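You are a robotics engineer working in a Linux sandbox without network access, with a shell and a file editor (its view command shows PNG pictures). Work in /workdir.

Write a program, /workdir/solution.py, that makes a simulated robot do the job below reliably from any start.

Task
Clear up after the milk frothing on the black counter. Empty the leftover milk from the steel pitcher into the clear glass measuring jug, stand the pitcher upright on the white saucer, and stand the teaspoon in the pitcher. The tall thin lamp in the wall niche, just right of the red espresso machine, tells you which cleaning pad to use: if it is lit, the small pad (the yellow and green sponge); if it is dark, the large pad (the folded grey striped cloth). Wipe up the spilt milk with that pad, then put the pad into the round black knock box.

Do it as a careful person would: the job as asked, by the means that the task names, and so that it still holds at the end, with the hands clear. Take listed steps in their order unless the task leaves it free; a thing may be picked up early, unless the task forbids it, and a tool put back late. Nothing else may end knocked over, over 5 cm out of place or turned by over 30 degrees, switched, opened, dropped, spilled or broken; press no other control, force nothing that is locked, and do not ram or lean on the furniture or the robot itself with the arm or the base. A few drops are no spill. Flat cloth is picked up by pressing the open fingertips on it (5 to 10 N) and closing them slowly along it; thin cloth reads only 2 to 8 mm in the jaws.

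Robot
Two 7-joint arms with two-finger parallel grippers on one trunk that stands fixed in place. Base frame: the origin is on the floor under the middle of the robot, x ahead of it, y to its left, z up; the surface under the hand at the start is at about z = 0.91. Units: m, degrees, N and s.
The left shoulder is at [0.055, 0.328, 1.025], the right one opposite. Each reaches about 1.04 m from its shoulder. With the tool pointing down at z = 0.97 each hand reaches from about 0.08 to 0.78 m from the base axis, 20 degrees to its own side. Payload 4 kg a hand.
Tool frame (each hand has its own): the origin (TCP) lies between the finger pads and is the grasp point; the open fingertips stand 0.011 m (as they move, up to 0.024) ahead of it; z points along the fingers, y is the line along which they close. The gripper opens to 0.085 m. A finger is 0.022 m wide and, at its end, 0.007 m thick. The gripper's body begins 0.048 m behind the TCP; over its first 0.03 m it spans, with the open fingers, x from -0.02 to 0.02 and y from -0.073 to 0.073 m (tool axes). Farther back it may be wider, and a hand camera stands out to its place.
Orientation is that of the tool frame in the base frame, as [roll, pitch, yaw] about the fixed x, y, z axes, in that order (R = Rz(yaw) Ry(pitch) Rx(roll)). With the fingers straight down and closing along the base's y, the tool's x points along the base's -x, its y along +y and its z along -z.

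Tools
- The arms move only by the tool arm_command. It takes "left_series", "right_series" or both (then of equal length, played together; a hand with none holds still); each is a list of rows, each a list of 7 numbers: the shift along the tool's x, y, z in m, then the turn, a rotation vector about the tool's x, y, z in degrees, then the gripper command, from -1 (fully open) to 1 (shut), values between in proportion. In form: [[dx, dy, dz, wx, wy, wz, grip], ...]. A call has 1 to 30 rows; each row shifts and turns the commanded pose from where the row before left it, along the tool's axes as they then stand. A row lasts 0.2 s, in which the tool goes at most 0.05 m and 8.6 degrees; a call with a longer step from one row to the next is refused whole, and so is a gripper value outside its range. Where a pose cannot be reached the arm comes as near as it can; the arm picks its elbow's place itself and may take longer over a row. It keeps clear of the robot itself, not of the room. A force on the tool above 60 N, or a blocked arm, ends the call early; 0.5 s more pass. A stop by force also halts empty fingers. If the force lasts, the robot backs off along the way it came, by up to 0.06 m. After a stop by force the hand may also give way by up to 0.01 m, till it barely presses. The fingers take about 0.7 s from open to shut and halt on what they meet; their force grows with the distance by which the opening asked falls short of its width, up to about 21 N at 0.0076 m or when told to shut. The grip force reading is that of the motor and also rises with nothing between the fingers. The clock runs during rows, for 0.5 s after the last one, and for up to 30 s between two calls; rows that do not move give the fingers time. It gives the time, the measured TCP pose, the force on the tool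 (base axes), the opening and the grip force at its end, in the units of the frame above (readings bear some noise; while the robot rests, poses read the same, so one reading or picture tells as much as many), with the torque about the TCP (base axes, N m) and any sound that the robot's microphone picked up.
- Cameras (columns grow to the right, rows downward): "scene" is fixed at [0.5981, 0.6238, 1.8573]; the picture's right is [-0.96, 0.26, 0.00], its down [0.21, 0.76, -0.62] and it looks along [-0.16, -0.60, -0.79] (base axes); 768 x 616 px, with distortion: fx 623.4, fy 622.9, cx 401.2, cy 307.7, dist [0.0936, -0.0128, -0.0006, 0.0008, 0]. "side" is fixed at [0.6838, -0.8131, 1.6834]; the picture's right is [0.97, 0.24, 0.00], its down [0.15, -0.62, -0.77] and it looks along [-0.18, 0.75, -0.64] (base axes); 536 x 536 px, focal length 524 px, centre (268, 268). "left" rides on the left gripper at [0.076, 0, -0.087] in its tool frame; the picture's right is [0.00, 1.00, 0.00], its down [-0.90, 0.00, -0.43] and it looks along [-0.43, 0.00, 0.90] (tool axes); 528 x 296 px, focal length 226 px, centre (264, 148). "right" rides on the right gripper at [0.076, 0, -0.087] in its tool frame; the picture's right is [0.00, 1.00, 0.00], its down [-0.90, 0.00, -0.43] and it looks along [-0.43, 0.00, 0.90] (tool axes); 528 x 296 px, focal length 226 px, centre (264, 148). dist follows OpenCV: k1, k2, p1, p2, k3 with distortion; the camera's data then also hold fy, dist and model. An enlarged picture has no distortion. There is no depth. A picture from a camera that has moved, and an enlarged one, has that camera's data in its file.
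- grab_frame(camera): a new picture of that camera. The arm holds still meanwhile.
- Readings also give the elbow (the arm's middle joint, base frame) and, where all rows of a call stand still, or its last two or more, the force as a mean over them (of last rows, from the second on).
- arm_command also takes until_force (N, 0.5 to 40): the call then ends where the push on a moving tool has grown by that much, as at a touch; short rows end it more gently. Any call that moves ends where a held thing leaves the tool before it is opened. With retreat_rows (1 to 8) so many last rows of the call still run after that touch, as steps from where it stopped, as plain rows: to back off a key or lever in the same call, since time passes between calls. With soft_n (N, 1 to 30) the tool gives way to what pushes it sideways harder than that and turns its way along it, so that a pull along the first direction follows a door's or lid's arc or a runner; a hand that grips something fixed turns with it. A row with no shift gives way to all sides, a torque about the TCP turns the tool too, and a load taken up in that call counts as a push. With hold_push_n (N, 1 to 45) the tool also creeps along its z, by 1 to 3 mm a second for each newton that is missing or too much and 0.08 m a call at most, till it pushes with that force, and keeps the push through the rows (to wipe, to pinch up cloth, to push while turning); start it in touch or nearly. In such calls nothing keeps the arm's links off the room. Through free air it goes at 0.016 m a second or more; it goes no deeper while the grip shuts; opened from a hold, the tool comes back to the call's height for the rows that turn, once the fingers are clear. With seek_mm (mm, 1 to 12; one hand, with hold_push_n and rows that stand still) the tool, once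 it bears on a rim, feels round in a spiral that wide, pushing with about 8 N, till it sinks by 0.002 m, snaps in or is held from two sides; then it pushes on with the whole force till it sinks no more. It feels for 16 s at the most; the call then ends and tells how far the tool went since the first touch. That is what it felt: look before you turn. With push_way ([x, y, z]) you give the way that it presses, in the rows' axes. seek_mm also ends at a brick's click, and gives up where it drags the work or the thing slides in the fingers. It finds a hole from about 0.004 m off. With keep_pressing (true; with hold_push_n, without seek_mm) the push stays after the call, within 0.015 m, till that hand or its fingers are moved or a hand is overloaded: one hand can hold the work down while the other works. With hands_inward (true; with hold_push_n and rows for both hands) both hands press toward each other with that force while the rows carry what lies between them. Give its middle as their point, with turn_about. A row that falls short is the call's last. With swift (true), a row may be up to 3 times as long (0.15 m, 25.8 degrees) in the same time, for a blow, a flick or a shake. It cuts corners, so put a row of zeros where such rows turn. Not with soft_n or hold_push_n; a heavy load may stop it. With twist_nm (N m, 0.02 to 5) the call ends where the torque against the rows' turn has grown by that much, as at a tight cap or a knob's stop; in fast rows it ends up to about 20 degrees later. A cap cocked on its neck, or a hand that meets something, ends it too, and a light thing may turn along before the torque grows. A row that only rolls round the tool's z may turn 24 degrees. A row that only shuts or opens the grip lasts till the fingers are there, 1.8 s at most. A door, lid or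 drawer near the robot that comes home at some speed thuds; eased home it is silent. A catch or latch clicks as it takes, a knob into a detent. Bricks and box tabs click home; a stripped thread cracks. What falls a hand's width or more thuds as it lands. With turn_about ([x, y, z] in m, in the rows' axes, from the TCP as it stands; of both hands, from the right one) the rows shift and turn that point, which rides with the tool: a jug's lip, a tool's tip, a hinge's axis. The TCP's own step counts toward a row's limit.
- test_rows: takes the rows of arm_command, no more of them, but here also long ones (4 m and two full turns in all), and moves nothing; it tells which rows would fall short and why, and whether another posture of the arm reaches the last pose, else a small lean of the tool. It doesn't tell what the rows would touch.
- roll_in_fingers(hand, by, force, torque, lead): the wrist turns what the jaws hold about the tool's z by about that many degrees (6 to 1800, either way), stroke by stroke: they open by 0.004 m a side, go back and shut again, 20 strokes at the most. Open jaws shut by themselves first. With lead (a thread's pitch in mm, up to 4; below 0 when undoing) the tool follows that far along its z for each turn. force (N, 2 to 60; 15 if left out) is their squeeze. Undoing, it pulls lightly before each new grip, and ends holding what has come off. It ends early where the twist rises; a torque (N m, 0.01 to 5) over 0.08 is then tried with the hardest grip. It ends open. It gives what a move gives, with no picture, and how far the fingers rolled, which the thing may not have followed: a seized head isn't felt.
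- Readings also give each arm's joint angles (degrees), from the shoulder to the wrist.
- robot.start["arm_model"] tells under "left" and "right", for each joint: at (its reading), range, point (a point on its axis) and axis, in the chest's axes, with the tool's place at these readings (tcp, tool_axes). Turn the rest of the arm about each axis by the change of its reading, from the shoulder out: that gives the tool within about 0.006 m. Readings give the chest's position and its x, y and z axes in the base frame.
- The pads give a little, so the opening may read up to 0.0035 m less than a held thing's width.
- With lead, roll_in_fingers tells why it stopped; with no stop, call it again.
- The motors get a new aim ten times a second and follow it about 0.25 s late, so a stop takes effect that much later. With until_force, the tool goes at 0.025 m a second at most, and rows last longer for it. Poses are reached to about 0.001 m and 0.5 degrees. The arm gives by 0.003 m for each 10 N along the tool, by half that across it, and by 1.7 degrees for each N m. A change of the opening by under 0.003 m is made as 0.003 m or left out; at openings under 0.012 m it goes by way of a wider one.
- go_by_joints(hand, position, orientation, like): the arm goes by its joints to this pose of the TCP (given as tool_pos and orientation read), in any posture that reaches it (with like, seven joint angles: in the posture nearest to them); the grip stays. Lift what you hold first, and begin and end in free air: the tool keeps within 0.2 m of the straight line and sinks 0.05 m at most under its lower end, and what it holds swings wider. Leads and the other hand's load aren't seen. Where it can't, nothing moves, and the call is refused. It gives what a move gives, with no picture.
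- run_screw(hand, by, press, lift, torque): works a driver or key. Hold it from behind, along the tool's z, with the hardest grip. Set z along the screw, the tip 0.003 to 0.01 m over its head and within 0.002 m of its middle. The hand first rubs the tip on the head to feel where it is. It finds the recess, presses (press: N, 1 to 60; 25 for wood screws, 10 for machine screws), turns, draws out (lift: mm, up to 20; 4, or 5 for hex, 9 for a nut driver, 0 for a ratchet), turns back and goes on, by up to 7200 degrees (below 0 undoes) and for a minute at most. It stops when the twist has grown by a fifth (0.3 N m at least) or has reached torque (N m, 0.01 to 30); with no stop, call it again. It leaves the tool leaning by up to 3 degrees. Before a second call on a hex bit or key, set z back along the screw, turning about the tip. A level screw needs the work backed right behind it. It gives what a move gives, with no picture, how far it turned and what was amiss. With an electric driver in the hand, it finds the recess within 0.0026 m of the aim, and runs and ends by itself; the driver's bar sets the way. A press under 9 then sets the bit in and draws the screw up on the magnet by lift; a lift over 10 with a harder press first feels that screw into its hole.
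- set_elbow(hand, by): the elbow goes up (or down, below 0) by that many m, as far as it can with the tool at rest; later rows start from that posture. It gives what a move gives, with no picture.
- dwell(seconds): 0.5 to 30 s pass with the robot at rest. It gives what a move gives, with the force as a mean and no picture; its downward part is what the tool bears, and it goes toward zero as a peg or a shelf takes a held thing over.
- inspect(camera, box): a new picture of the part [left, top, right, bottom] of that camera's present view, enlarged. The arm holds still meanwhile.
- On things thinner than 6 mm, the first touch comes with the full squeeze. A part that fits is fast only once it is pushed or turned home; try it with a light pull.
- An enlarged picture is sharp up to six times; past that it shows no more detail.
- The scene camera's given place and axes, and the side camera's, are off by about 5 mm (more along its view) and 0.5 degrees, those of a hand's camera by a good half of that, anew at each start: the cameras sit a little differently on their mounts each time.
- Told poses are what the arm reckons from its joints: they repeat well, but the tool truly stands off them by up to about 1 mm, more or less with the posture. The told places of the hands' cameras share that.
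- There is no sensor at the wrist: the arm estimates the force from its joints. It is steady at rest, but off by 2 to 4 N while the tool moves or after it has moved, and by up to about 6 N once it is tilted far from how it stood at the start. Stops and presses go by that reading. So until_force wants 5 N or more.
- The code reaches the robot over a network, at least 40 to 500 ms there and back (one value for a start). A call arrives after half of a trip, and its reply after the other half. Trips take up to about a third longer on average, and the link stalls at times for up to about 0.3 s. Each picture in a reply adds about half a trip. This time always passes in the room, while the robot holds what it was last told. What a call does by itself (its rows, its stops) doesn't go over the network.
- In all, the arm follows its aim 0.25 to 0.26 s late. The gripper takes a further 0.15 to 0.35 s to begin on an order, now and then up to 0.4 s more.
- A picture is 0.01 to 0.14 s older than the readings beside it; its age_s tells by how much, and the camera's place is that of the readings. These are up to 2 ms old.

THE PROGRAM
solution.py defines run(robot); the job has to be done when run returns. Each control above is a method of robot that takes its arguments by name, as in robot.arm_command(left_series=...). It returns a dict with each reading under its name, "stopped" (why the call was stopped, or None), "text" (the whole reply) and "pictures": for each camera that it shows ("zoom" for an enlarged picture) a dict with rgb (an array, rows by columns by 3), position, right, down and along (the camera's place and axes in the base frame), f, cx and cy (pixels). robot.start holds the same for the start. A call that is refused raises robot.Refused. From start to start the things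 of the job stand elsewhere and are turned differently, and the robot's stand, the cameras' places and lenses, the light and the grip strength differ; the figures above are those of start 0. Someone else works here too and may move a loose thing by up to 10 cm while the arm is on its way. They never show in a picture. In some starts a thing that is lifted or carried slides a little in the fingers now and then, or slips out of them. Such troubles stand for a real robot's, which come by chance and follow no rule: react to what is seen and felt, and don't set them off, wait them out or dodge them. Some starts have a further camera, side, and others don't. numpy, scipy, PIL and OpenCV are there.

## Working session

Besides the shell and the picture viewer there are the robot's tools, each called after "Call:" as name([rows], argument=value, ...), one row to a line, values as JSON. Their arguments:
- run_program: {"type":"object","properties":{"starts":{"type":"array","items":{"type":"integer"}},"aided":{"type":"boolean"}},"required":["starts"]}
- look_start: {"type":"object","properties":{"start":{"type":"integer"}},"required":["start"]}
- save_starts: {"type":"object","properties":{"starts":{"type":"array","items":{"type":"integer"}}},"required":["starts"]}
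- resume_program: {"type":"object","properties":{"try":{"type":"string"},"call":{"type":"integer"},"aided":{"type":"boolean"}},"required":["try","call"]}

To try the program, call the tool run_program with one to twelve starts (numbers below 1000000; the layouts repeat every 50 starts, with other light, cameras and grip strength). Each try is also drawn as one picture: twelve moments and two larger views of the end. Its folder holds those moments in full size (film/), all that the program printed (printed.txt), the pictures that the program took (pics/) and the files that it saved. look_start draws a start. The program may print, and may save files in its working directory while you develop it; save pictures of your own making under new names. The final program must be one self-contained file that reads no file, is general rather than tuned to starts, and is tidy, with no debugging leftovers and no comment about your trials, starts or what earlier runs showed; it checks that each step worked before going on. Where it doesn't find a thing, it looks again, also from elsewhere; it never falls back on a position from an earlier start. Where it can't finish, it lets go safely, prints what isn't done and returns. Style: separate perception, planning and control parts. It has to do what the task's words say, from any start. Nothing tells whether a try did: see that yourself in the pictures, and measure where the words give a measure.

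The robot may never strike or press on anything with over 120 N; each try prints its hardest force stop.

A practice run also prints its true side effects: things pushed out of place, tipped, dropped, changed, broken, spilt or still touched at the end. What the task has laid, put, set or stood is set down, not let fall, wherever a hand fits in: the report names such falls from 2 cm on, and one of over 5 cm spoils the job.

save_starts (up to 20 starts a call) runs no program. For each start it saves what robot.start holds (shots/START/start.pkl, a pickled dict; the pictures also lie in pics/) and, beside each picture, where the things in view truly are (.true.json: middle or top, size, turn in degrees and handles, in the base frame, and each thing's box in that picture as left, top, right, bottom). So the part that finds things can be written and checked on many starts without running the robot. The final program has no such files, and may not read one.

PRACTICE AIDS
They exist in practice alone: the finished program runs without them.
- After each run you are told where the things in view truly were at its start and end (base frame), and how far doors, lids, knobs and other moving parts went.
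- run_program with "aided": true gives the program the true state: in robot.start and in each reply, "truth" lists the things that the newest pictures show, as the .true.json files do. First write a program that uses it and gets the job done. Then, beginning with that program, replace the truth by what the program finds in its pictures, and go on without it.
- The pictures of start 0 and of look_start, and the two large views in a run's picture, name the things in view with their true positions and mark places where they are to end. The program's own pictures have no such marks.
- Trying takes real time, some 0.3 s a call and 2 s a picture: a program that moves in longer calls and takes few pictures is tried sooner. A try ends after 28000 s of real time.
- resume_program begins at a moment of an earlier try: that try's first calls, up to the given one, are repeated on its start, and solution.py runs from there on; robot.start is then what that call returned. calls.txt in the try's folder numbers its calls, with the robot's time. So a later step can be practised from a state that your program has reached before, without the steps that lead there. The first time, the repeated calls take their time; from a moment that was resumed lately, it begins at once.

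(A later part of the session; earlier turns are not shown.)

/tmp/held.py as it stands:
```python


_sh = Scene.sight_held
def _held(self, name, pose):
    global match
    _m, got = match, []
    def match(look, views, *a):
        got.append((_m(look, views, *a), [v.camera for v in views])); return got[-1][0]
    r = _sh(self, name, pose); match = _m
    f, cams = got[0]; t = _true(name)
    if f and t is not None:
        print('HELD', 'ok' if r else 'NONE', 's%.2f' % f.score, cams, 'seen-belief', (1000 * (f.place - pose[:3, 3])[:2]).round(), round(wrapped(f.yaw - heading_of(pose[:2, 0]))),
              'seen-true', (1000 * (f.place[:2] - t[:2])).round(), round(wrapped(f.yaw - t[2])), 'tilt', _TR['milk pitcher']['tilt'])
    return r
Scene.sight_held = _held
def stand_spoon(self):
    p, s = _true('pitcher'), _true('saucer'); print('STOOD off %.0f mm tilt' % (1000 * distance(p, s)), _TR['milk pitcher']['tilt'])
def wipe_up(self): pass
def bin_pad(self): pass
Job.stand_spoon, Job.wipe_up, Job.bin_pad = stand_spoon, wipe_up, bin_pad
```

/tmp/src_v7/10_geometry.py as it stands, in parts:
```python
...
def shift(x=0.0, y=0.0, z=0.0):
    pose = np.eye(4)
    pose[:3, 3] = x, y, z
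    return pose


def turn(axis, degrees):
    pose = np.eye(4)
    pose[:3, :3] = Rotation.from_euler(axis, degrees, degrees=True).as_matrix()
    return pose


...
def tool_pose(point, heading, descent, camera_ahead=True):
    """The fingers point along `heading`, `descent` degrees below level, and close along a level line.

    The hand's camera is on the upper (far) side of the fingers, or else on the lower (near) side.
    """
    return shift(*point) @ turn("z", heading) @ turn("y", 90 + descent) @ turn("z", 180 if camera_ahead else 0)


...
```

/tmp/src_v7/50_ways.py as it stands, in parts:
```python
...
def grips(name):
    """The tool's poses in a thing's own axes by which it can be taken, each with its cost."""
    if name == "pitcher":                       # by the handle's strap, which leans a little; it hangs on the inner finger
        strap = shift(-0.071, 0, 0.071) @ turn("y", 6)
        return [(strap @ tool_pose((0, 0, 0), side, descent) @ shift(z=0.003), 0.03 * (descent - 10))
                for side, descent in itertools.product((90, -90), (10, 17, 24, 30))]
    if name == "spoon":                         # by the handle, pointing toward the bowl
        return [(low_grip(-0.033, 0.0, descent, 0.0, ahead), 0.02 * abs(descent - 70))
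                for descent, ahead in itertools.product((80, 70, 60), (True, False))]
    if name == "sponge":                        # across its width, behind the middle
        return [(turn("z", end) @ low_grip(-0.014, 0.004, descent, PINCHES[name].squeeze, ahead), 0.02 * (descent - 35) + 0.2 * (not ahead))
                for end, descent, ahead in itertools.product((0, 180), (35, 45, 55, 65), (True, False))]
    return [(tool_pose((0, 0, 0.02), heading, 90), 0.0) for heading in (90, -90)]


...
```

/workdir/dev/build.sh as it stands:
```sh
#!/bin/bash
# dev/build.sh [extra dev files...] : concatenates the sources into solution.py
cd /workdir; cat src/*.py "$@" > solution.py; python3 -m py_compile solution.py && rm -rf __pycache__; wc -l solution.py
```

```bash
cd /workdir && python3 - <<'E'
p='src/50_ways.py'; s=open(p).read()
for a,b in (('strap = shift(-0.071, 0, 0.071) @ turn("y", 6)','strap = shift(-0.071, 0, 0.066) @ turn("y", 6)'),
            ('strap @ tool_pose((0, 0, 0), side, descent) @ shift(z=0.003)','strap @ tool_pose((0, 0, 0.00015 * descent), side, descent) @ shift(z=0.003)')):
    assert s.count(a)==1,a; s=s.replace(a,b)
open(p,'w').write(s)
E
dev/build.sh dev/debug.py /tmp/held.py
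```

```text
2042 solution.py
```

Call:
run_program(starts=[8,80,10,878439], aided=true)

```text
start 8: the program ran to its end; ended at 203 s after 137 calls; force stops 0; side effects: sponge was laid on the spill, not wiped over it; picture: runs/058_start8/film.png
truly, at the start (base frame, m): milk pitcher middle [0.387, -0.474, 0.958], turned -111.0 degrees; measuring jug middle [0.666, -0.225, 0.966], turned -167.0 degrees; saucer middle [0.662, -0.428, 0.919], turned 148.0 degrees; teaspoon middle [0.477, -0.128, 0.917], turned -129.0 degrees; sponge middle [0.562, 0.049, 0.926]; knock box middle [0.649, 0.375, 0.97], turned -170.0 degrees; bar cloth middle [0.379, 0.381, 0.913], its own corners [[0.327, 0.425, 0.911], [0.325, 0.419, 0.913], [0.326, 0.418, 0.914], [0.329, 0.422, 0.917]], 28% lying open; right steam arm middle [0.664, 0.533, 1.205], turned to 0.0 degrees (shut 0.0, open 100.0); right steam knob middle [0.611, 0.588, 1.346], turned to -0.0 degrees (shut 0.0, open 120.0)
truly, at the end (base frame, m): milk pitcher middle [0.651, -0.417, 0.972], turned -44.0 degrees; measuring jug middle [0.666, -0.225, 0.966], turned -167.0 degrees; saucer middle [0.662, -0.428, 0.919], turned 149.0 degrees; teaspoon middle [0.477, -0.128, 0.917], turned -129.0 degrees; sponge middle [0.562, 0.049, 0.926]; knock box middle [0.649, 0.375, 0.97], turned -170.0 degrees; right steam knob middle [0.611, 0.588, 1.346], turned to -0.0 degrees (shut 0.0, open 120.0); right steam arm middle [0.664, 0.533, 1.205], turned to 0.0 degrees (shut 0.0, open 100.0); wall television button middle [0.707, -0.599, 1.431], slid to -0.0 (shut 0.0, open 0.002); bar cloth middle [0.379, 0.381, 0.913], its own corners [[0.327, 0.425, 0.911], [0.325, 0.419, 0.913], [0.326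, 0.418, 0.914], [0.329, 0.422, 0.917]], 28% lying open; right flush button middle [0.605, 0.758, 1.355], slid to -0.0 (shut 0.0, open 0.002)
truly, parts that move: right steam arm turns from 0 (shut) to 100 (open) degrees: 0 at the start, 0 to 0 on the way, 0 at the end; right steam knob turns from 0 (shut) to 120 (open) degrees: -0 at the start, -0 to -0 on the way, -0 at the end; right flush button slides from 0 (shut) to 2 (open) mm: -0 at the start, -0 to -0 on the way, -0 at the end; wall television button slides from 0 (shut) to 2 (open) mm: -0 at the start, -0 to -0 on the way, -0 at the end
HELD ok s0.49 ['right', 'side'] seen-belief [ 1. -0.] -4 seen-true [ 1. -1.] -1 tilt 0
HELD ok s0.46 ['scene', 'right'] seen-belief [2. 3.] 0 seen-true [2. 2.] 0 tilt 1
STOOD off 1 mm tilt 0
All done.

start 80: the program ran to its end; ended at 161 s after 121 calls; force stops 0; side effects: sponge was laid on the spill, not wiped over it; picture: runs/058_start80/film.png
truly, at the start (base frame, m): milk pitcher middle [0.338, -0.38, 0.958], turned -28.0 degrees; measuring jug middle [0.623, 0.011, 0.966], turned -81.0 degrees; saucer middle [0.555, -0.477, 0.919], turned 156.0 degrees; teaspoon middle [0.542, -0.25, 0.917], turned 46.0 degrees; sponge middle [0.44, 0.237, 0.926]; knock box middle [0.614, 0.441, 0.97], turned 41.0 degrees; bar cloth middle [0.379, 0.381, 0.913], its own corners [[0.327, 0.425, 0.911], [0.325, 0.419, 0.913], [0.326, 0.418, 0.914], [0.329, 0.422, 0.917]], 28% lying open; right steam arm middle [0.664, 0.533, 1.205], turned to 0.0 degrees (shut 0.0, open 100.0); right steam knob middle [0.611, 0.588, 1.346], turned to -0.0 degrees (shut 0.0, open 120.0)
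truly, at the end (base frame, m): milk pitcher middle [0.54, -0.471, 0.972], turned -35.0 degrees; measuring jug middle [0.623, 0.011, 0.966], turned -81.0 degrees; saucer middle [0.555, -0.477, 0.919], turned 155.0 degrees; teaspoon middle [0.542, -0.25, 0.917], turned 46.0 degrees; sponge middle [0.44, 0.237, 0.926]; knock box middle [0.614, 0.441, 0.97], turned 41.0 degrees; right steam knob middle [0.611, 0.588, 1.346], turned to -0.0 degrees (shut 0.0, open 120.0); right steam arm middle [0.664, 0.533, 1.205], turned to 0.0 degrees (shut 0.0, open 100.0); wall television button middle [0.707, -0.599, 1.431], slid to -0.0 (shut 0.0, open 0.002); bar cloth middle [0.379, 0.381, 0.913], its own corners [[0.327, 0.425, 0.911], [0.325, 0.419, 0.913], [0.326, 0.418, 0.914], [0.329, 0.422, 0.917]], 28% lying open; right flush button middle [0.605, 0.758, 1.355], slid to -0.0 (shut 0.0, open 0.002)
truly, parts that move: right steam arm turns from 0 (shut) to 100 (open) degrees: 0 at the start, 0 to 0 on the way, 0 at the end; right steam knob turns from 0 (shut) to 120 (open) degrees: -0 at the start, -0 to -0 on the way, -0 at the end; right flush button slides from 0 (shut) to 2 (open) mm: -0 at the start, -0 to -0 on the way, -0 at the end; wall television button slides from 0 (shut) to 2 (open) mm: -0 at the start, -0 to -0 on the way, -0 at the end
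HELD ok s0.35 ['left', 'right', 'side'] seen-belief [-4.  6.] -2 seen-true [-1.  5.] -7 tilt 2
HELD ok s0.35 ['side', 'scene', 'right'] seen-belief [ 1. -1.] 13 seen-true [2. 1.] 2 tilt 3
STOOD off 4 mm tilt 2
All done.

start 10: the program ran to its end; ended at 178 s after 115 calls; force stops 0; side effects: sponge was laid on the spill, not wiped over it; picture: runs/058_start10/film.png
truly, at the start (base frame, m): milk pitcher middle [0.559, -0.491, 0.958], turned -176.0 degrees; measuring jug middle [0.632, -0.064, 0.966], turned -2.0 degrees; saucer middle [0.743, -0.456, 0.919], turned 48.0 degrees; teaspoon middle [0.625, -0.186, 0.917], turned -156.0 degrees; sponge middle [0.333, 0.183, 0.926]; knock box middle [0.615, 0.199, 0.97], turned 172.0 degrees; bar cloth middle [0.429, 0.381, 0.913], its own corners [[0.377, 0.425, 0.911], [0.375, 0.419, 0.913], [0.376, 0.418, 0.914], [0.379, 0.422, 0.917]], 28% lying open; right steam arm middle [0.714, 0.533, 1.205], turned to 0.0 degrees (shut 0.0, open 100.0); right steam knob middle [0.661, 0.588, 1.346], turned to -0.0 degrees (shut 0.0, open 120.0)
truly, at the end (base frame, m): milk pitcher middle [0.75, -0.444, 0.972], turned -142.0 degrees; measuring jug middle [0.632, -0.064, 0.966], turned -3.0 degrees; saucer middle [0.74, -0.458, 0.919], turned 51.0 degrees; teaspoon middle [0.625, -0.186, 0.917], turned -156.0 degrees; sponge middle [0.333, 0.183, 0.926]; knock box middle [0.615, 0.199, 0.97], turned 172.0 degrees; right steam knob middle [0.661, 0.588, 1.346], turned to -0.0 degrees (shut 0.0, open 120.0); right steam arm middle [0.714, 0.533, 1.205], turned to 0.0 degrees (shut 0.0, open 100.0); bar cloth middle [0.429, 0.381, 0.913], its own corners [[0.377, 0.425, 0.911], [0.375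, 0.419, 0.913], [0.376, 0.418, 0.914], [0.379, 0.422, 0.917]], 28% lying open; wall television button middle [0.757, -0.599, 1.431], slid to -0.0 (shut 0.0, open 0.002)
truly, parts that move: right steam arm turns from 0 (shut) to 100 (open) degrees: 0 at the start, 0 to 0 on the way, 0 at the end; right steam knob turns from 0 (shut) to 120 (open) degrees: -0 at the start, -0 to -0 on the way, -0 at the end; wall television button slides from 0 (shut) to 2 (open) mm: -0 at the start, -0 to -0 on the way, -0 at the end
HELD ok s0.45 ['left', 'scene', 'right'] seen-belief [2. 6.] 1 seen-true [0. 3.] 0 tilt 2
HELD ok s0.47 ['side', 'right'] seen-belief [-2.  1.] 7 seen-true [-1. -3.] 4 tilt 1
STOOD off 5 mm tilt 2
All done.

start 878439: the program ran to its end; ended at 193 s after 121 calls; force stops 0; side effects: sponge was laid on the spill, not wiped over it; picture: runs/058_start878439/film.png
truly, at the start (base frame, m): milk pitcher middle [0.492, -0.238, 0.958], turned 83.0 degrees; measuring jug middle [0.653, -0.07, 0.966], turned -11.0 degrees; saucer middle [0.644, -0.338, 0.919], turned 160.0 degrees; teaspoon middle [0.311, -0.195, 0.917], turned -157.0 degrees; sponge middle [0.314, 0.335, 0.926]; knock box middle [0.608, 0.433, 0.97], turned 44.0 degrees
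truly, at the end (base frame, m): milk pitcher middle [0.628, -0.344, 0.972], turned 0.0 degrees; measuring jug middle [0.653, -0.07, 0.966], turned -11.0 degrees; saucer middle [0.644, -0.338, 0.919], turned 160.0 degrees; teaspoon middle [0.311, -0.195, 0.917], turned -157.0 degrees; sponge middle [0.314, 0.335, 0.926]; knock box middle [0.608, 0.433, 0.97], turned 44.0 degrees; wall television button middle [0.707, -0.499, 1.431], slid to -0.0 (shut 0.0, open 0.002); right steam knob middle [0.611, 0.688, 1.346], turned to -0.0 degrees (shut 0.0, open 120.0); right steam arm middle [0.664, 0.633, 1.205], turned to 0.0 degrees (shut 0.0, open 100.0); bar cloth middle [0.379, 0.481, 0.913], its own corners [[0.327, 0.525, 0.911], [0.325, 0.519, 0.913], [0.326, 0.518, 0.914], [0.329, 0.522, 0.917]], 28% lying open
truly, parts that move: right steam arm turns from 0 (shut) to 100 (open) degrees: 0 at the start, 0 to 0 on the way, 0 at the end; right steam knob turns from 0 (shut) to 120 (open) degrees: -0 at the start, -0 to -0 on the way, -0 at the end; wall television button slides from 0 (shut) to 2 (open) mm: -0 at the start, -0 to -0 on the way, -0 at the end
HELD ok s0.57 ['right', 'scene', 'side'] seen-belief [  8. -18.] -11 seen-true [-0.  4.] 1 tilt 4
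HELD ok s0.64 ['side', 'scene', 'right'] seen-belief [ 1. -0.] 1 seen-true [3. 4.] 1 tilt 4
STOOD off 6 mm tilt 2
All done.
```

```bash
cd /workdir && dev/build.sh; python3 /tmp/gr.py | grep "058_"; sed -n 1,60p dev/dry.py | cut -c1-200 | grep -n "sight\|Eyes\|class " 
```

```text
1936 solution.py
0.0055 10.0 058_start8 right 1.7 1.5 1.0 -17.0 1.0 -3.0 0
0.0056 10.0 058_start80 right -0.4 -1.4 -1.0 -19.0 0.0 1.0 0
0.0056 17.0 058_start10 right 2.1 0.9 -0.0 -18.0 3.0 -3.0 0
0.0056 30.0 058_start878439 left 1.2 1.9 -1.0 -19.0 3.0 -3.0 0
7:class Fake:
8:    class Refused(Exception): pass
53:    def sight(name,near=None):
57:    sc.sight=sight
```

```bash
cd /workdir && dev/build.sh && cp solution.py /tmp/solution_059.py && diff /tmp/solution_041.py solution.py; grep -nE "truth|open\(|pickle|dev only|imwrite" solution.py; ls runs | grep -E "635397|490409|816311|282845|256679|915384|140117|896748|560025|959913|484273|976886"
```

```text
1936 solution.py
548a549
>         self.hide_loads = True
552a554,559
>     def on_loads(self):
>         """The same cameras, with what the hands hold left in sight."""
>         eyes = copy.copy(self)
>         eyes.hide_loads = False
>         return eyes
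> 
554c561
<         return View(camera, picture, self.mounts[camera], [limb for arm in self.arms for limb in arm.limbs()])
---
>         return View(camera, picture, self.mounts[camera], [limb for arm in self.arms for limb in arm.limbs(self.hide_loads)])
672a680,687
>     def sight_held(self, name, pose):
>         """Looks closely at a thing that a hand holds upright at about a pose; gives its sighting, or None."""
>         eyes, look, foot = self.eyes.on_loads(), LOOKS[name], pose[:3, 3]
>         close = eyes.close_ups(eyes.views(), foot + (0, 0, BULK[name][0][2]), BULK[name][0][1])
>         yaws = heading_of(pose[:2, 0]) + np.arange(-32, 33, 4)
>         found = match(look, close, foot[:2] - 0.035, foot[:2] + 0.035, foot[2], 0.001, yaws)
>         return found if found and found.score >= 0.7 * look.enough else None
> 
1054c1069
<     "pitcher": Pinch(0.026, 0.0, (0.003, 0.012)),
---
>     "pitcher": Pinch(0.022, 0.0, (0.003, 0.012)),
1124,1125c1139,1140
<         strap = shift(-0.068, 0, 0.0695) @ turn("y", 6)
<         return [(strap @ tool_pose((0, 0, -0.0002 * descent), side, descent) @ shift(z=0.003), 0.03 * (descent - 10))
---
>         strap = shift(-0.071, 0, 0.066) @ turn("y", 6)
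>         return [(strap @ tool_pose((0, 0, 0.00015 * descent), side, descent) @ shift(z=0.003), 0.03 * (descent - 10))
1475c1490
<     def limbs(self):
---
>     def limbs(self, with_load=True):
1477c1492
<         load = [shape_at(self.pose, self.load.balls)] if self.load else []
---
>         load = [shape_at(self.pose, self.load.balls)] if self.load and with_load else []
1642a1658,1660
>         if arm.load.name == "pitcher" and self.follow_slide(arm):
>             path = self.approach(errand, choose)[1]
>             self.check_hold(arm)
1643a1662,1669
> 
>     def follow_slide(self, arm):
>         """Looks whether the load has slid in the fingers, and if so notes how it is held now."""
>         found = self.scene.sight_held(arm.load.name, arm.load_pose)
>         if found is None or distance(found.place, arm.load_pose[:3, 3]) < 0.007:
>             return False
>         arm.load.grip = np.linalg.inv(found.pose) @ arm.pose
>         return True
```

Call:
run_program(starts=[635397,490409,816311,282845,256679,915384,140117,896748,560025,959913,484273,976886])

```text
start 635397: the program ran to its end; ended at 351 s after 240 calls; force stops 0; side effects: none; picture: runs/059_start635397/film.png
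truly, at the start (base frame, m): milk pitcher middle [0.424, -0.447, 0.958], turned 168.0 degrees; measuring jug middle [0.76, -0.01, 0.966], turned 80.0 degrees; saucer middle [0.623, -0.216, 0.919], turned -61.0 degrees; teaspoon middle [0.533, 0.0, 0.917], turned -85.0 degrees; sponge middle [0.387, 0.286, 0.926]; knock box middle [0.726, 0.456, 0.97], turned -26.0 degrees
truly, at the end (base frame, m): milk pitcher middle [0.612, -0.228, 0.972], turned 41.0 degrees; measuring jug middle [0.76, -0.01, 0.966], turned 80.0 degrees; saucer middle [0.623, -0.216, 0.919], turned -62.0 degrees; teaspoon middle [0.629, -0.202, 0.994], turned -97.0 degrees; sponge middle [0.751, 0.453, 0.964]; knock box middle [0.726, 0.456, 0.97], turned -26.0 degrees; right steam knob middle [0.661, 0.638, 1.346], turned to -0.0 degrees (shut 0.0, open 120.0); right steam arm middle [0.714, 0.583, 1.205], turned to 0.0 degrees (shut 0.0, open 100.0); wall television button middle [0.757, -0.549, 1.431], slid to -0.0 (shut 0.0, open 0.002); bar cloth middle [0.429, 0.431, 0.913], its own corners [[0.377, 0.475, 0.911], [0.375, 0.469, 0.913], [0.376, 0.468, 0.914], [0.379, 0.472, 0.917]], 28% lying open
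truly, parts that move: right steam arm turns from 0 (shut) to 100 (open) degrees: 0 at the start, 0 to 0 on the way, 0 at the end; right steam knob turns from 0 (shut) to 120 (open) degrees: -0 at the start, -0 to -0 on the way, -0 at the end; wall television button slides from 0 (shut) to 2 (open) mm: -0 at the start, -0 to -0 on the way, -0 at the end
All done.

start 490409: the program ran to its end; ended at 377 s after 268 calls; force stops 0; side effects: none; picture: runs/059_start490409/film.png
truly, at the start (base frame, m): milk pitcher middle [0.433, -0.312, 0.958], turned 93.0 degrees; measuring jug middle [0.636, -0.028, 0.966], turned 65.0 degrees; saucer middle [0.678, -0.362, 0.919], turned 16.0 degrees; teaspoon middle [0.332, -0.087, 0.917], turned 53.0 degrees; sponge middle [0.496, 0.315, 0.926]; knock box middle [0.654, 0.192, 0.97], turned 108.0 degrees; bar cloth middle [0.429, 0.431, 0.913], its own corners [[0.377, 0.475, 0.911], [0.375, 0.469, 0.913], [0.376, 0.468, 0.914], [0.379, 0.472, 0.917]], 28% lying open; right steam arm middle [0.714, 0.583, 1.205], turned to 0.0 degrees (shut 0.0, open 100.0)
truly, at the end (base frame, m): milk pitcher middle [0.664, -0.365, 0.972], turned 14.0 degrees; measuring jug middle [0.636, -0.028, 0.966], turned 65.0 degrees; saucer middle [0.679, -0.362, 0.919], turned 15.0 degrees; teaspoon middle [0.687, -0.374, 0.993], turned 120.0 degrees; sponge middle [0.655, 0.168, 0.963]; knock box middle [0.65, 0.193, 0.97], turned 106.0 degrees; right steam arm middle [0.714, 0.583, 1.205], turned to 0.0 degrees (shut 0.0, open 100.0); wall television button middle [0.757, -0.549, 1.431], slid to -0.0 (shut 0.0, open 0.002); bar cloth middle [0.429, 0.431, 0.913], its own corners [[0.377, 0.475, 0.911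], [0.375, 0.469, 0.913], [0.376, 0.468, 0.914], [0.379, 0.472, 0.917]], 28% lying open
truly, parts that move: right steam arm turns from 0 (shut) to 100 (open) degrees: 0 at the start, 0 to 0 on the way, 0 at the end; wall television button slides from 0 (shut) to 2 (open) mm: -0 at the start, -0 to -0 on the way, -0 at the end
All done.

start 816311: the program ran to its end; ended at 451 s after 298 calls; force stops 0; side effects: none; picture: runs/059_start816311/film.png
truly, at the start (base frame, m): milk pitcher middle [0.541, -0.506, 0.958], turned -27.0 degrees; measuring jug middle [0.625, -0.151, 0.966], turned 106.0 degrees; saucer middle [0.697, -0.337, 0.919], turned 170.0 degrees; teaspoon middle [0.368, -0.269, 0.917], turned -75.0 degrees; sponge middle [0.547, 0.314, 0.926]; knock box middle [0.75, 0.082, 0.97], turned -180.0 degrees; bar cloth middle [0.429, 0.381, 0.913], its own corners [[0.377, 0.425, 0.911], [0.375, 0.419, 0.913], [0.376, 0.418, 0.914], [0.379, 0.422, 0.917]], 28% lying open; right steam arm middle [0.714, 0.533, 1.205], turned to 0.0 degrees (shut 0.0, open 100.0)
truly, at the end (base frame, m): milk pitcher middle [0.682, -0.329, 0.972], turned -27.0 degrees; measuring jug middle [0.625, -0.151, 0.966], turned 106.0 degrees; saucer middle [0.697, -0.337, 0.919], turned 171.0 degrees; teaspoon middle [0.711, -0.331, 0.993], turned -161.0 degrees; sponge middle [0.776, 0.082, 0.963]; knock box middle [0.75, 0.082, 0.97], turned -180.0 degrees; right steam arm middle [0.714, 0.533, 1.205], turned to 0.0 degrees (shut 0.0, open 100.0); bar cloth middle [0.429, 0.381, 0.913], its own corners [[0.377, 0.425, 0.911], [0.375, 0.419, 0.913], [0.376, 0.418, 0.914], [0.379, 0.422, 0.917]], 28% lying open
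truly, parts that move: right steam arm turns from 0 (shut) to 100 (open) degrees: 0 at the start, 0 to 0 on the way, 0 at the end; right steam knob turns from 0 (shut) to 120 (open) degrees: -0 at the start, -0 to -0 on the way, -0 at the end
stand_spoon: stopped in row 5 (right hand): the held thing left the tool; the commanded pose is now the measured one
All done.

start 282845: the program ran to its end; ended at 382 s after 255 calls; force stops 0; side effects: none; picture: runs/059_start282845/film.png
truly, at the start (base frame, m): milk pitcher middle [0.473, -0.368, 0.958], turned -97.0 degrees; measuring jug middle [0.574, -0.038, 0.966], turned -57.0 degrees; saucer middle [0.605, -0.423, 0.919], turned 95.0 degrees; teaspoon middle [0.546, -0.218, 0.917], turned -90.0 degrees; sponge middle [0.366, 0.438, 0.926]; knock box middle [0.669, 0.206, 0.97], turned -107.0 degrees; bar cloth middle [0.479, 0.481, 0.913], its own corners [[0.427, 0.525, 0.911], [0.425, 0.519, 0.913], [0.426, 0.518, 0.914], [0.429, 0.522, 0.917]], 28% lying open
truly, at the end (base frame, m): milk pitcher middle [0.617, -0.412, 0.972], turned -136.0 degrees; measuring jug middle [0.574, -0.038, 0.966], turned -57.0 degrees; saucer middle [0.605, -0.423, 0.919], turned 95.0 degrees; teaspoon middle [0.613, -0.41, 0.993], turned -123.0 degrees; sponge middle [0.676, 0.229, 0.963]; knock box middle [0.669, 0.206, 0.97], turned -107.0 degrees; bar cloth middle [0.479, 0.481, 0.913], its own corners [[0.427, 0.525, 0.911], [0.425, 0.519, 0.913], [0.426, 0.518, 0.914], [0.429, 0.522, 0.917]], 28% lying open
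truly, parts that move: right steam knob turns from 0 (shut) to 120 (open) degrees: -0 at the start, -0 to -0 on the way, -0 at the end; right steam arm turns from 0 (shut) to 100 (open) degrees: 0 at the start, 0 to 0 on the way, 0 at the end
All done.

start 256679: the program ran to its end; ended at 335 s after 248 calls; force stops 0; side effects: none; picture: runs/059_start256679/film.png
truly, at the start (base frame, m): milk pitcher middle [0.567, 0.033, 0.958], turned -80.0 degrees; measuring jug middle [0.756, 0.087, 0.966], turned -98.0 degrees; saucer middle [0.686, -0.165, 0.919], turned -43.0 degrees; teaspoon middle [0.316, -0.237, 0.917], turned 66.0 degrees; sponge middle [0.335, 0.316, 0.926]; knock box middle [0.672, 0.492, 0.97], turned -92.0 degrees
truly, at the end (base frame, m): milk pitcher middle [0.686, -0.153, 0.972], turned -113.0 degrees; measuring jug middle [0.756, 0.087, 0.966], turned -98.0 degrees; saucer middle [0.683, -0.166, 0.919], turned -36.0 degrees; teaspoon middle [0.694, -0.179, 0.994], turned 140.0 degrees; sponge middle [0.671, 0.517, 0.963]; knock box middle [0.672, 0.492, 0.97], turned -92.0 degrees; wall television button middle [0.757, -0.499, 1.431], slid to -0.0 (shut 0.0, open 0.002); right steam knob middle [0.661, 0.688, 1.346], turned to -0.0 degrees (shut 0.0, open 120.0); right steam arm middle [0.714, 0.633, 1.205], turned to 0.0 degrees (shut 0.0, open 100.0); bar cloth middle [0.429, 0.481, 0.913], its own corners [[0.377, 0.525, 0.911], [0.375, 0.519, 0.913], [0.376, 0.518, 0.914], [0.379, 0.522, 0.917]], 28% lying open
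truly, parts that move: right steam arm turns from 0 (shut) to 100 (open) degrees: 0 at the start, 0 to 0 on the way, 0 at the end; right steam knob turns from 0 (shut) to 120 (open) degrees: -0 at the start, -0 to -0 on the way, -0 at the end; wall television button slides from 0 (shut) to 2 (open) mm: -0 at the start, -0 to -0 on the way, -0 at the end
All done.

start 915384: the program ran to its end; ended at 356 s after 268 calls; force stops 0; side effects: none; picture: runs/059_start915384/film.png
truly, at the start (base frame, m): milk pitcher middle [0.401, -0.292, 0.958], turned -126.0 degrees; measuring jug middle [0.727, 0.029, 0.966], turned -103.0 degrees; saucer middle [0.577, -0.384, 0.919], turned -21.0 degrees; teaspoon middle [0.456, -0.03, 0.917], turned 61.0 degrees; sponge middle [0.531, 0.33, 0.926]; knock box middle [0.765, 0.4, 0.97], turned -173.0 degrees
truly, at the end (base frame, m): milk pitcher middle [0.593, -0.379, 0.972], turned -163.0 degrees; measuring jug middle [0.727, 0.029, 0.966], turned -103.0 degrees; saucer middle [0.577, -0.384, 0.919], turned -20.0 degrees; teaspoon middle [0.588, -0.397, 0.994], turned 127.0 degrees; sponge middle [0.787, 0.404, 0.964]; knock box middle [0.765, 0.4, 0.97], turned -173.0 degrees; right steam knob middle [0.661, 0.688, 1.346], turned to -0.0 degrees (shut 0.0, open 120.0); right steam arm middle [0.714, 0.633, 1.205], turned to 0.0 degrees (shut 0.0, open 100.0); bar cloth middle [0.429, 0.481, 0.913], its own corners [[0.377, 0.525, 0.911], [0.375, 0.519, 0.913], [0.376, 0.518, 0.914], [0.379, 0.522, 0.917]], 28% lying open
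truly, parts that move: right steam arm turns from 0 (shut) to 100 (open) degrees: 0 at the start, 0 to 0 on the way, 0 at the end; right steam knob turns from 0 (shut) to 120 (open) degrees: -0 at the start, -0 to -0 on the way, -0 at the end
stand_spoon: stopped in row 9 (right hand): the held thing left the tool; the commanded pose is now the measured one
All done.

start 140117: the program ran to its end; ended at 459 s after 266 calls; force stops 0; side effects: none; picture: runs/059_start140117/film.png
truly, at the start (base frame, m): milk pitcher middle [0.466, -0.488, 0.958], turned 58.0 degrees; measuring jug middle [0.554, 0.009, 0.966], turned -166.0 degrees; saucer middle [0.634, -0.336, 0.919], turned 12.0 degrees; teaspoon middle [0.447, -0.151, 0.917], turned -119.0 degrees; sponge middle [0.279, 0.185, 0.926]; knock box middle [0.654, 0.304, 0.97], turned 65.0 degrees; bar cloth middle [0.379, 0.431, 0.913], its own corners [[0.327, 0.475, 0.911], [0.325, 0.469, 0.913], [0.326, 0.468, 0.914], [0.329, 0.472, 0.917]], 28% lying open; right steam arm middle [0.664, 0.583, 1.205], turned to 0.0 degrees (shut 0.0, open 100.0); right steam knob middle [0.611, 0.638, 1.346], turned to -0.0 degrees (shut 0.0, open 120.0)
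truly, at the end (base frame, m): milk pitcher middle [0.622, -0.345, 0.972], turned 31.0 degrees; measuring jug middle [0.554, 0.009, 0.966], turned -166.0 degrees; saucer middle [0.634, -0.336, 0.919], turned 12.0 degrees; teaspoon middle [0.645, -0.323, 0.994], turned -117.0 degrees; sponge middle [0.662, 0.325, 0.964]; knock box middle [0.654, 0.304, 0.97], turned 65.0 degrees; right steam knob middle [0.611, 0.638, 1.346], turned to -0.0 degrees (shut 0.0, open 120.0); right steam arm middle [0.664, 0.583, 1.205], turned to 0.0 degrees (shut 0.0, open 100.0); wall television button middle [0.707, -0.549, 1.431], slid to -0.0 (shut 0.0, open 0.002); bar cloth middle [0.379, 0.431, 0.913], its own corners [[0.327, 0.475, 0.911], [0.325, 0.469, 0.913], [0.326, 0.468, 0.914], [0.329, 0.472, 0.917]], 28% lying open
truly, parts that move: right steam arm turns from 0 (shut) to 100 (open) degrees: 0 at the start, 0 to 0 on the way, 0 at the end; right steam knob turns from 0 (shut) to 120 (open) degrees: -0 at the start, -0 to -0 on the way, -0 at the end; wall television button slides from 0 (shut) to 2 (open) mm: -0 at the start, -0 to -0 on the way, -0 at the end
All done.

start 896748: the program ran to its end; ended at 320 s after 237 calls; force stops 0; side effects: none; picture: runs/059_start896748/film.png
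truly, at the start (base frame, m): milk pitcher middle [0.631, -0.179, 0.958], turned -75.0 degrees; measuring jug middle [0.615, 0.041, 0.966], turned -43.0 degrees; saucer middle [0.525, -0.415, 0.919], turned -137.0 degrees; teaspoon middle [0.347, -0.273, 0.917], turned -118.0 degrees; sponge middle [0.425, 0.212, 0.926]; knock box middle [0.715, 0.254, 0.97], turned -111.0 degrees; bar cloth middle [0.429, 0.381, 0.913], its own corners [[0.377, 0.425, 0.911], [0.375, 0.419, 0.913], [0.376, 0.418, 0.914], [0.379, 0.422, 0.917]], 28% lying open; right steam arm middle [0.714, 0.533, 1.205], turned to 0.0 degrees (shut 0.0, open 100.0); right steam knob middle [0.661, 0.588, 1.346], turned to -0.0 degrees (shut 0.0, open 120.0)
truly, at the end (base frame, m): milk pitcher middle [0.542, -0.416, 0.972], turned 179.0 degrees; measuring jug middle [0.615, 0.041, 0.966], turned -43.0 degrees; saucer middle [0.525, -0.415, 0.919], turned -136.0 degrees; teaspoon middle [0.538, -0.403, 0.994], turned -136.0 degrees; sponge middle [0.727, 0.275, 0.963]; knock box middle [0.715, 0.254, 0.97], turned -111.0 degrees; right steam knob middle [0.661, 0.588, 1.346], turned to -0.0 degrees (shut 0.0, open 120.0); right steam arm middle [0.714, 0.533, 1.205], turned to 0.0 degrees (shut 0.0, open 100.0); bar cloth middle [0.429, 0.381, 0.913], its own corners [[0.377, 0.425, 0.911], [0.375, 0.419, 0.913], [0.376, 0.418, 0.914], [0.379, 0.422, 0.917]], 28% lying open; wall television button middle [0.757, -0.599, 1.431], slid to -0.0 (shut 0.0, open 0.002)
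truly, parts that move: right steam arm turns from 0 (shut) to 100 (open) degrees: 0 at the start, 0 to 0 on the way, 0 at the end; right steam knob turns from 0 (shut) to 120 (open) degrees: -0 at the start, -0 to -0 on the way, -0 at the end; wall television button slides from 0 (shut) to 2 (open) mm: -0 at the start, -0 to -0 on the way, -0 at the end
All done.

start 560025: the program ran to its end; ended at 389 s after 267 calls; force stops 0; side effects: none; picture: runs/059_start560025/film.png
truly, at the start (base frame, m): milk pitcher middle [0.436, -0.356, 0.958], turned 104.0 degrees; measuring jug middle [0.673, 0.149, 0.966], turned 74.0 degrees; saucer middle [0.62, -0.339, 0.919], turned -100.0 degrees; teaspoon middle [0.555, -0.082, 0.917], turned 73.0 degrees; sponge middle [0.511, 0.288, 0.926]; knock box middle [0.698, 0.419, 0.97], turned -123.0 degrees
truly, at the end (base frame, m): milk pitcher middle [0.604, -0.34, 0.972], turned -3.0 degrees; measuring jug middle [0.673, 0.149, 0.966], turned 74.0 degrees; saucer middle [0.62, -0.339, 0.919], turned -100.0 degrees; teaspoon middle [0.625, -0.357, 0.995], turned 100.0 degrees; sponge middle [0.679, 0.39, 0.963]; knock box middle [0.698, 0.419, 0.97], turned -123.0 degrees; right steam knob middle [0.661, 0.638, 1.346], turned to -0.0 degrees (shut 0.0, open 120.0); right steam arm middle [0.714, 0.583, 1.205], turned to 0.0 degrees (shut 0.0, open 100.0); wall television button middle [0.757, -0.549, 1.431], slid to -0.0 (shut 0.0, open 0.002); bar cloth middle [0.429, 0.431, 0.913], its own corners [[0.377, 0.475, 0.911], [0.375, 0.469, 0.913], [0.376, 0.468, 0.914], [0.379, 0.472, 0.917]], 28% lying open
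truly, parts that move: right steam arm turns from 0 (shut) to 100 (open) degrees: 0 at the start, 0 to 0 on the way, 0 at the end; right steam knob turns from 0 (shut) to 120 (open) degrees: -0 at the start, -0 to -0 on the way, -0 at the end; wall television button slides from 0 (shut) to 2 (open) mm: -0 at the start, -0 to -0 on the way, -0 at the end
All done.

start 959913: the program ran to its end; ended at 409 s after 251 calls; force stops 0; side effects: none; picture: runs/059_start959913/film.png
truly, at the start (base frame, m): milk pitcher middle [0.412, -0.282, 0.958], turned -151.0 degrees; measuring jug middle [0.728, 0.064, 0.966], turned 128.0 degrees; saucer middle [0.605, -0.241, 0.919], turned 57.0 degrees; teaspoon middle [0.502, -0.022, 0.917], turned 84.0 degrees; sponge middle [0.484, 0.259, 0.926]; knock box middle [0.646, 0.301, 0.97], turned 113.0 degrees
truly, at the end (base frame, m): milk pitcher middle [0.587, -0.239, 0.972], turned 17.0 degrees; measuring jug middle [0.728, 0.064, 0.966], turned 128.0 degrees; saucer middle [0.605, -0.241, 0.919], turned 57.0 degrees; teaspoon middle [0.61, -0.249, 0.993], turned 119.0 degrees; sponge middle [0.649, 0.274, 0.963]; knock box middle [0.646, 0.301, 0.97], turned 113.0 degrees; wall television button middle [0.757, -0.499, 1.431], slid to -0.0 (shut 0.0, open 0.002); right steam arm middle [0.714, 0.633, 1.205], turned to 0.0 degrees (shut 0.0, open 100.0); bar cloth middle [0.429, 0.481, 0.913], its own corners [[0.377, 0.525, 0.911], [0.375, 0.519, 0.913], [0.376, 0.518, 0.914], [0.379, 0.522, 0.917]], 28% lying open
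truly, parts that move: right steam arm turns from 0 (shut) to 100 (open) degrees: 0 at the start, 0 to 0 on the way, 0 at the end; wall television button slides from 0 (shut) to 2 (open) mm: -0 at the start, -0 to -0 on the way, -0 at the end
All done.

start 484273: the program ran to its end; ended at 331 s after 246 calls; force stops 0; side effects: none; picture: runs/059_start484273/film.png
truly, at the start (base frame, m): milk pitcher middle [0.727, -0.235, 0.958], turned 149.0 degrees; measuring jug middle [0.721, 0.103, 0.966], turned 76.0 degrees; saucer middle [0.533, -0.453, 0.919], turned 169.0 degrees; teaspoon middle [0.363, -0.154, 0.917], turned 124.0 degrees; sponge middle [0.319, 0.32, 0.926]; knock box middle [0.485, 0.282, 0.97], turned 87.0 degrees
truly, at the end (base frame, m): milk pitcher middle [0.54, -0.466, 0.972], turned 119.0 degrees; measuring jug middle [0.721, 0.103, 0.966], turned 76.0 degrees; saucer middle [0.533, -0.453, 0.919], turned 169.0 degrees; teaspoon middle [0.529, -0.466, 0.993], turned 76.0 degrees; sponge middle [0.482, 0.261, 0.964]; knock box middle [0.485, 0.282, 0.97], turned 87.0 degrees; right steam knob middle [0.661, 0.638, 1.346], turned to -0.0 degrees (shut 0.0, open 120.0); right steam arm middle [0.714, 0.583, 1.205], turned to 0.0 degrees (shut 0.0, open 100.0); wall television button middle [0.757, -0.549, 1.431], slid to -0.0 (shut 0.0, open 0.002); bar cloth middle [0.429, 0.431, 0.913], its own corners [[0.377, 0.475, 0.911], [0.375, 0.469, 0.913], [0.376, 0.468, 0.914], [0.379, 0.472, 0.917]], 28% lying open
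truly, parts that move: right steam arm turns from 0 (shut) to 100 (open) degrees: 0 at the start, 0 to 0 on the way, 0 at the end; right steam knob turns from 0 (shut) to 120 (open) degrees: -0 at the start, -0 to -0 on the way, -0 at the end; wall television button slides from 0 (shut) to 2 (open) mm: -0 at the start, -0 to -0 on the way, -0 at the end
All done.

start 976886: the program ran to its end; ended at 416 s after 238 calls; force stops 0; side effects: none; picture: runs/059_start976886/film.png
truly, at the start (base frame, m): milk pitcher middle [0.491, -0.474, 0.958], turned -137.0 degrees; measuring jug middle [0.701, 0.145, 0.966], turned -89.0 degrees; saucer middle [0.715, -0.071, 0.919], turned -24.0 degrees; teaspoon middle [0.361, -0.335, 0.917], turned -16.0 degrees; sponge middle [0.546, 0.233, 0.926]; knock box middle [0.711, 0.444, 0.97], turned -149.0 degrees; bar cloth middle [0.429, 0.431, 0.913], its own corners [[0.377, 0.475, 0.911], [0.375, 0.469, 0.913], [0.376, 0.468, 0.914], [0.379, 0.472, 0.917]], 28% lying open; right steam arm middle [0.714, 0.583, 1.205], turned to 0.0 degrees (shut 0.0, open 100.0)
truly, at the end (base frame, m): milk pitcher middle [0.716, -0.055, 0.972], turned -89.0 degrees; measuring jug middle [0.701, 0.145, 0.966], turned -89.0 degrees; saucer middle [0.715, -0.071, 0.919], turned -24.0 degrees; teaspoon middle [0.719, -0.056, 0.993], turned -100.0 degrees; sponge middle [0.734, 0.455, 0.963]; knock box middle [0.711, 0.444, 0.97], turned -149.0 degrees; right steam knob middle [0.661, 0.638, 1.346], turned to -0.0 degrees (shut 0.0, open 120.0); right steam arm middle [0.714, 0.583, 1.205], turned to 0.0 degrees (shut 0.0, open 100.0); wall television button middle [0.757, -0.549, 1.431], slid to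 -0.0 (shut 0.0, open 0.002); bar cloth middle [0.429, 0.431, 0.913], its own corners [[0.377, 0.475, 0.911], [0.375, 0.469, 0.913], [0.376, 0.468, 0.914], [0.379, 0.472, 0.917]], 28% lying open
truly, parts that move: right steam arm turns from 0 (shut) to 100 (open) degrees: 0 at the start, 0 to 0 on the way, 0 at the end; right steam knob turns from 0 (shut) to 120 (open) degrees: -0 at the start, -0 to -0 on the way, -0 at the end; wall television button slides from 0 (shut) to 2 (open) mm: -0 at the start, -0 to -0 on the way, -0 at the end
All done.
```

```bash
cd /workdir && cmp solution.py /tmp/solution_059.py && cmp solution.py runs/059_start976886/solution.py && echo "solution.py is the tested file"; python3 - <<'E'
import numpy as np
D={635397:(.612,-.228,41,.623,-.216),490409:(.664,-.365,14,.679,-.362),816311:(.682,-.329,-27,.697,-.337),282845:(.617,-.412,-136,.605,-.423),256679:(.686,-.153,-113,.683,-.166),915384:(.593,-.379,-163,.577,-.384),140117:(.622,-.345,31,.634,-.336),896748:(.542,-.416,179,.525,-.415),560025:(.604,-.34,-3,.62,-.339),959913:(.587,-.239,17,.605,-.241),484273:(.54,-.466,119,.533,-.453),976886:(.716,-.055,-89,.715,-.071)}
print('pitcher off the saucer middle, mm:',{s:round(1000*np.hypot(x+.0165*np.cos(np.radians(a))-u,y+.0165*np.sin(np.radians(a))-v)) for s,(x,y,a,u,v) in D.items()})
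E
grep -H . runs/059_start*/printed.txt | grep -v "All done"; python3 dev/final_check.py 059
```

```text
solution.py is the tested file
pitcher off the saucer middle, mm: {635397: 2, 490409: 1, 816311: 1, 282845: 0, 256679: 4, 915384: 0, 140117: 2, 896748: 1, 560025: 2, 959913: 7, 484273: 2, 976886: 1}
runs/059_start816311/printed.txt:stand_spoon: stopped in row 5 (right hand): the held thing left the tool; the commanded pose is now the measured one
runs/059_start915384/printed.txt:stand_spoon: stopped in row 9 (right hand): the held thing left the tool; the commanded pose is now the measured one
```

View /workdir/dev/m.png

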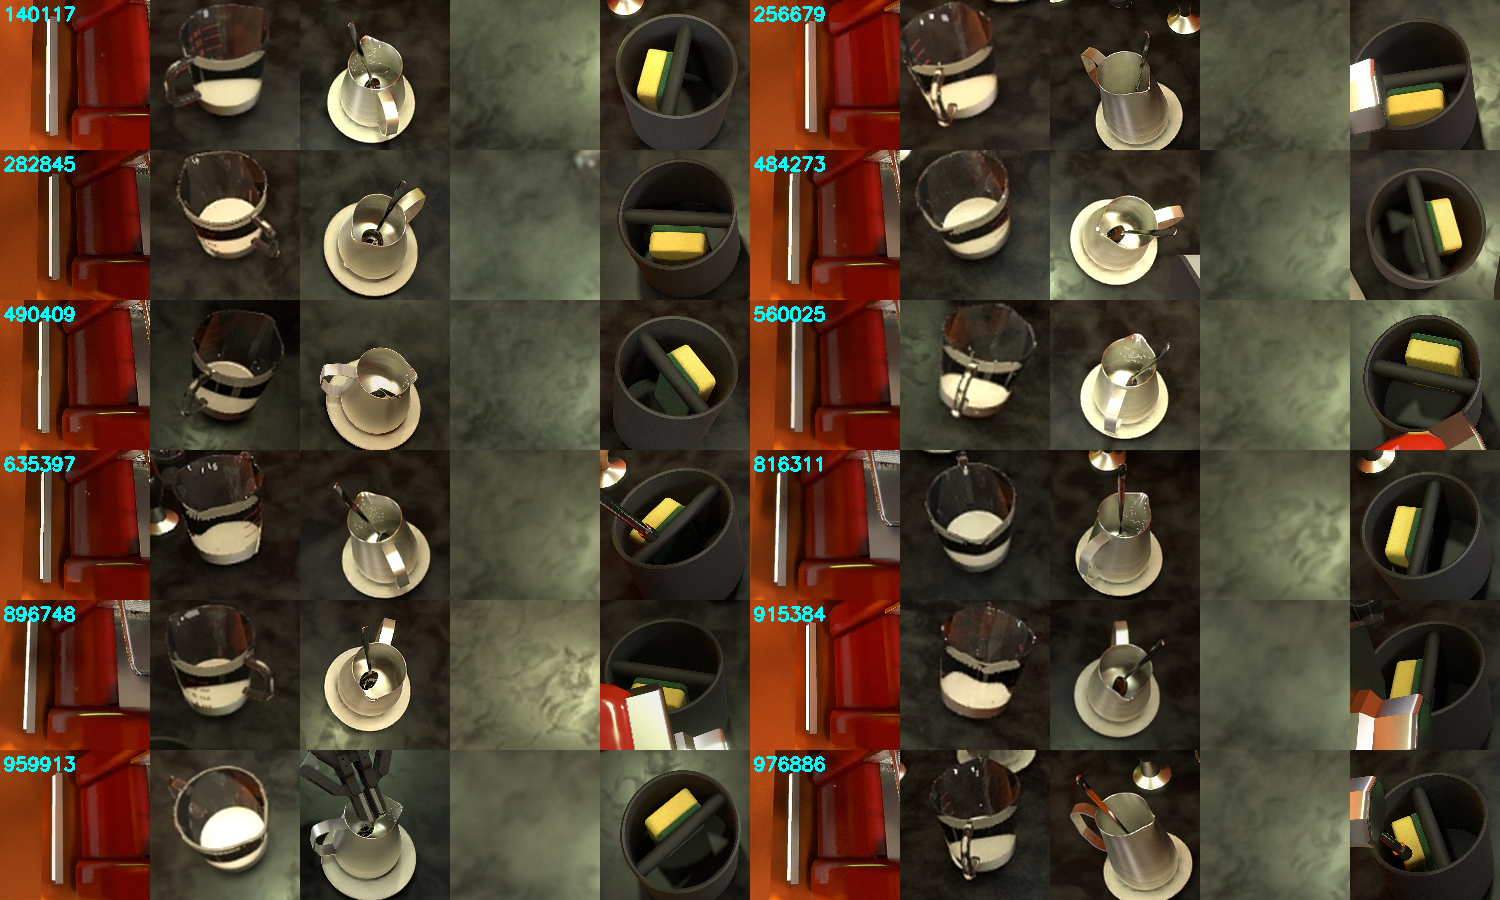

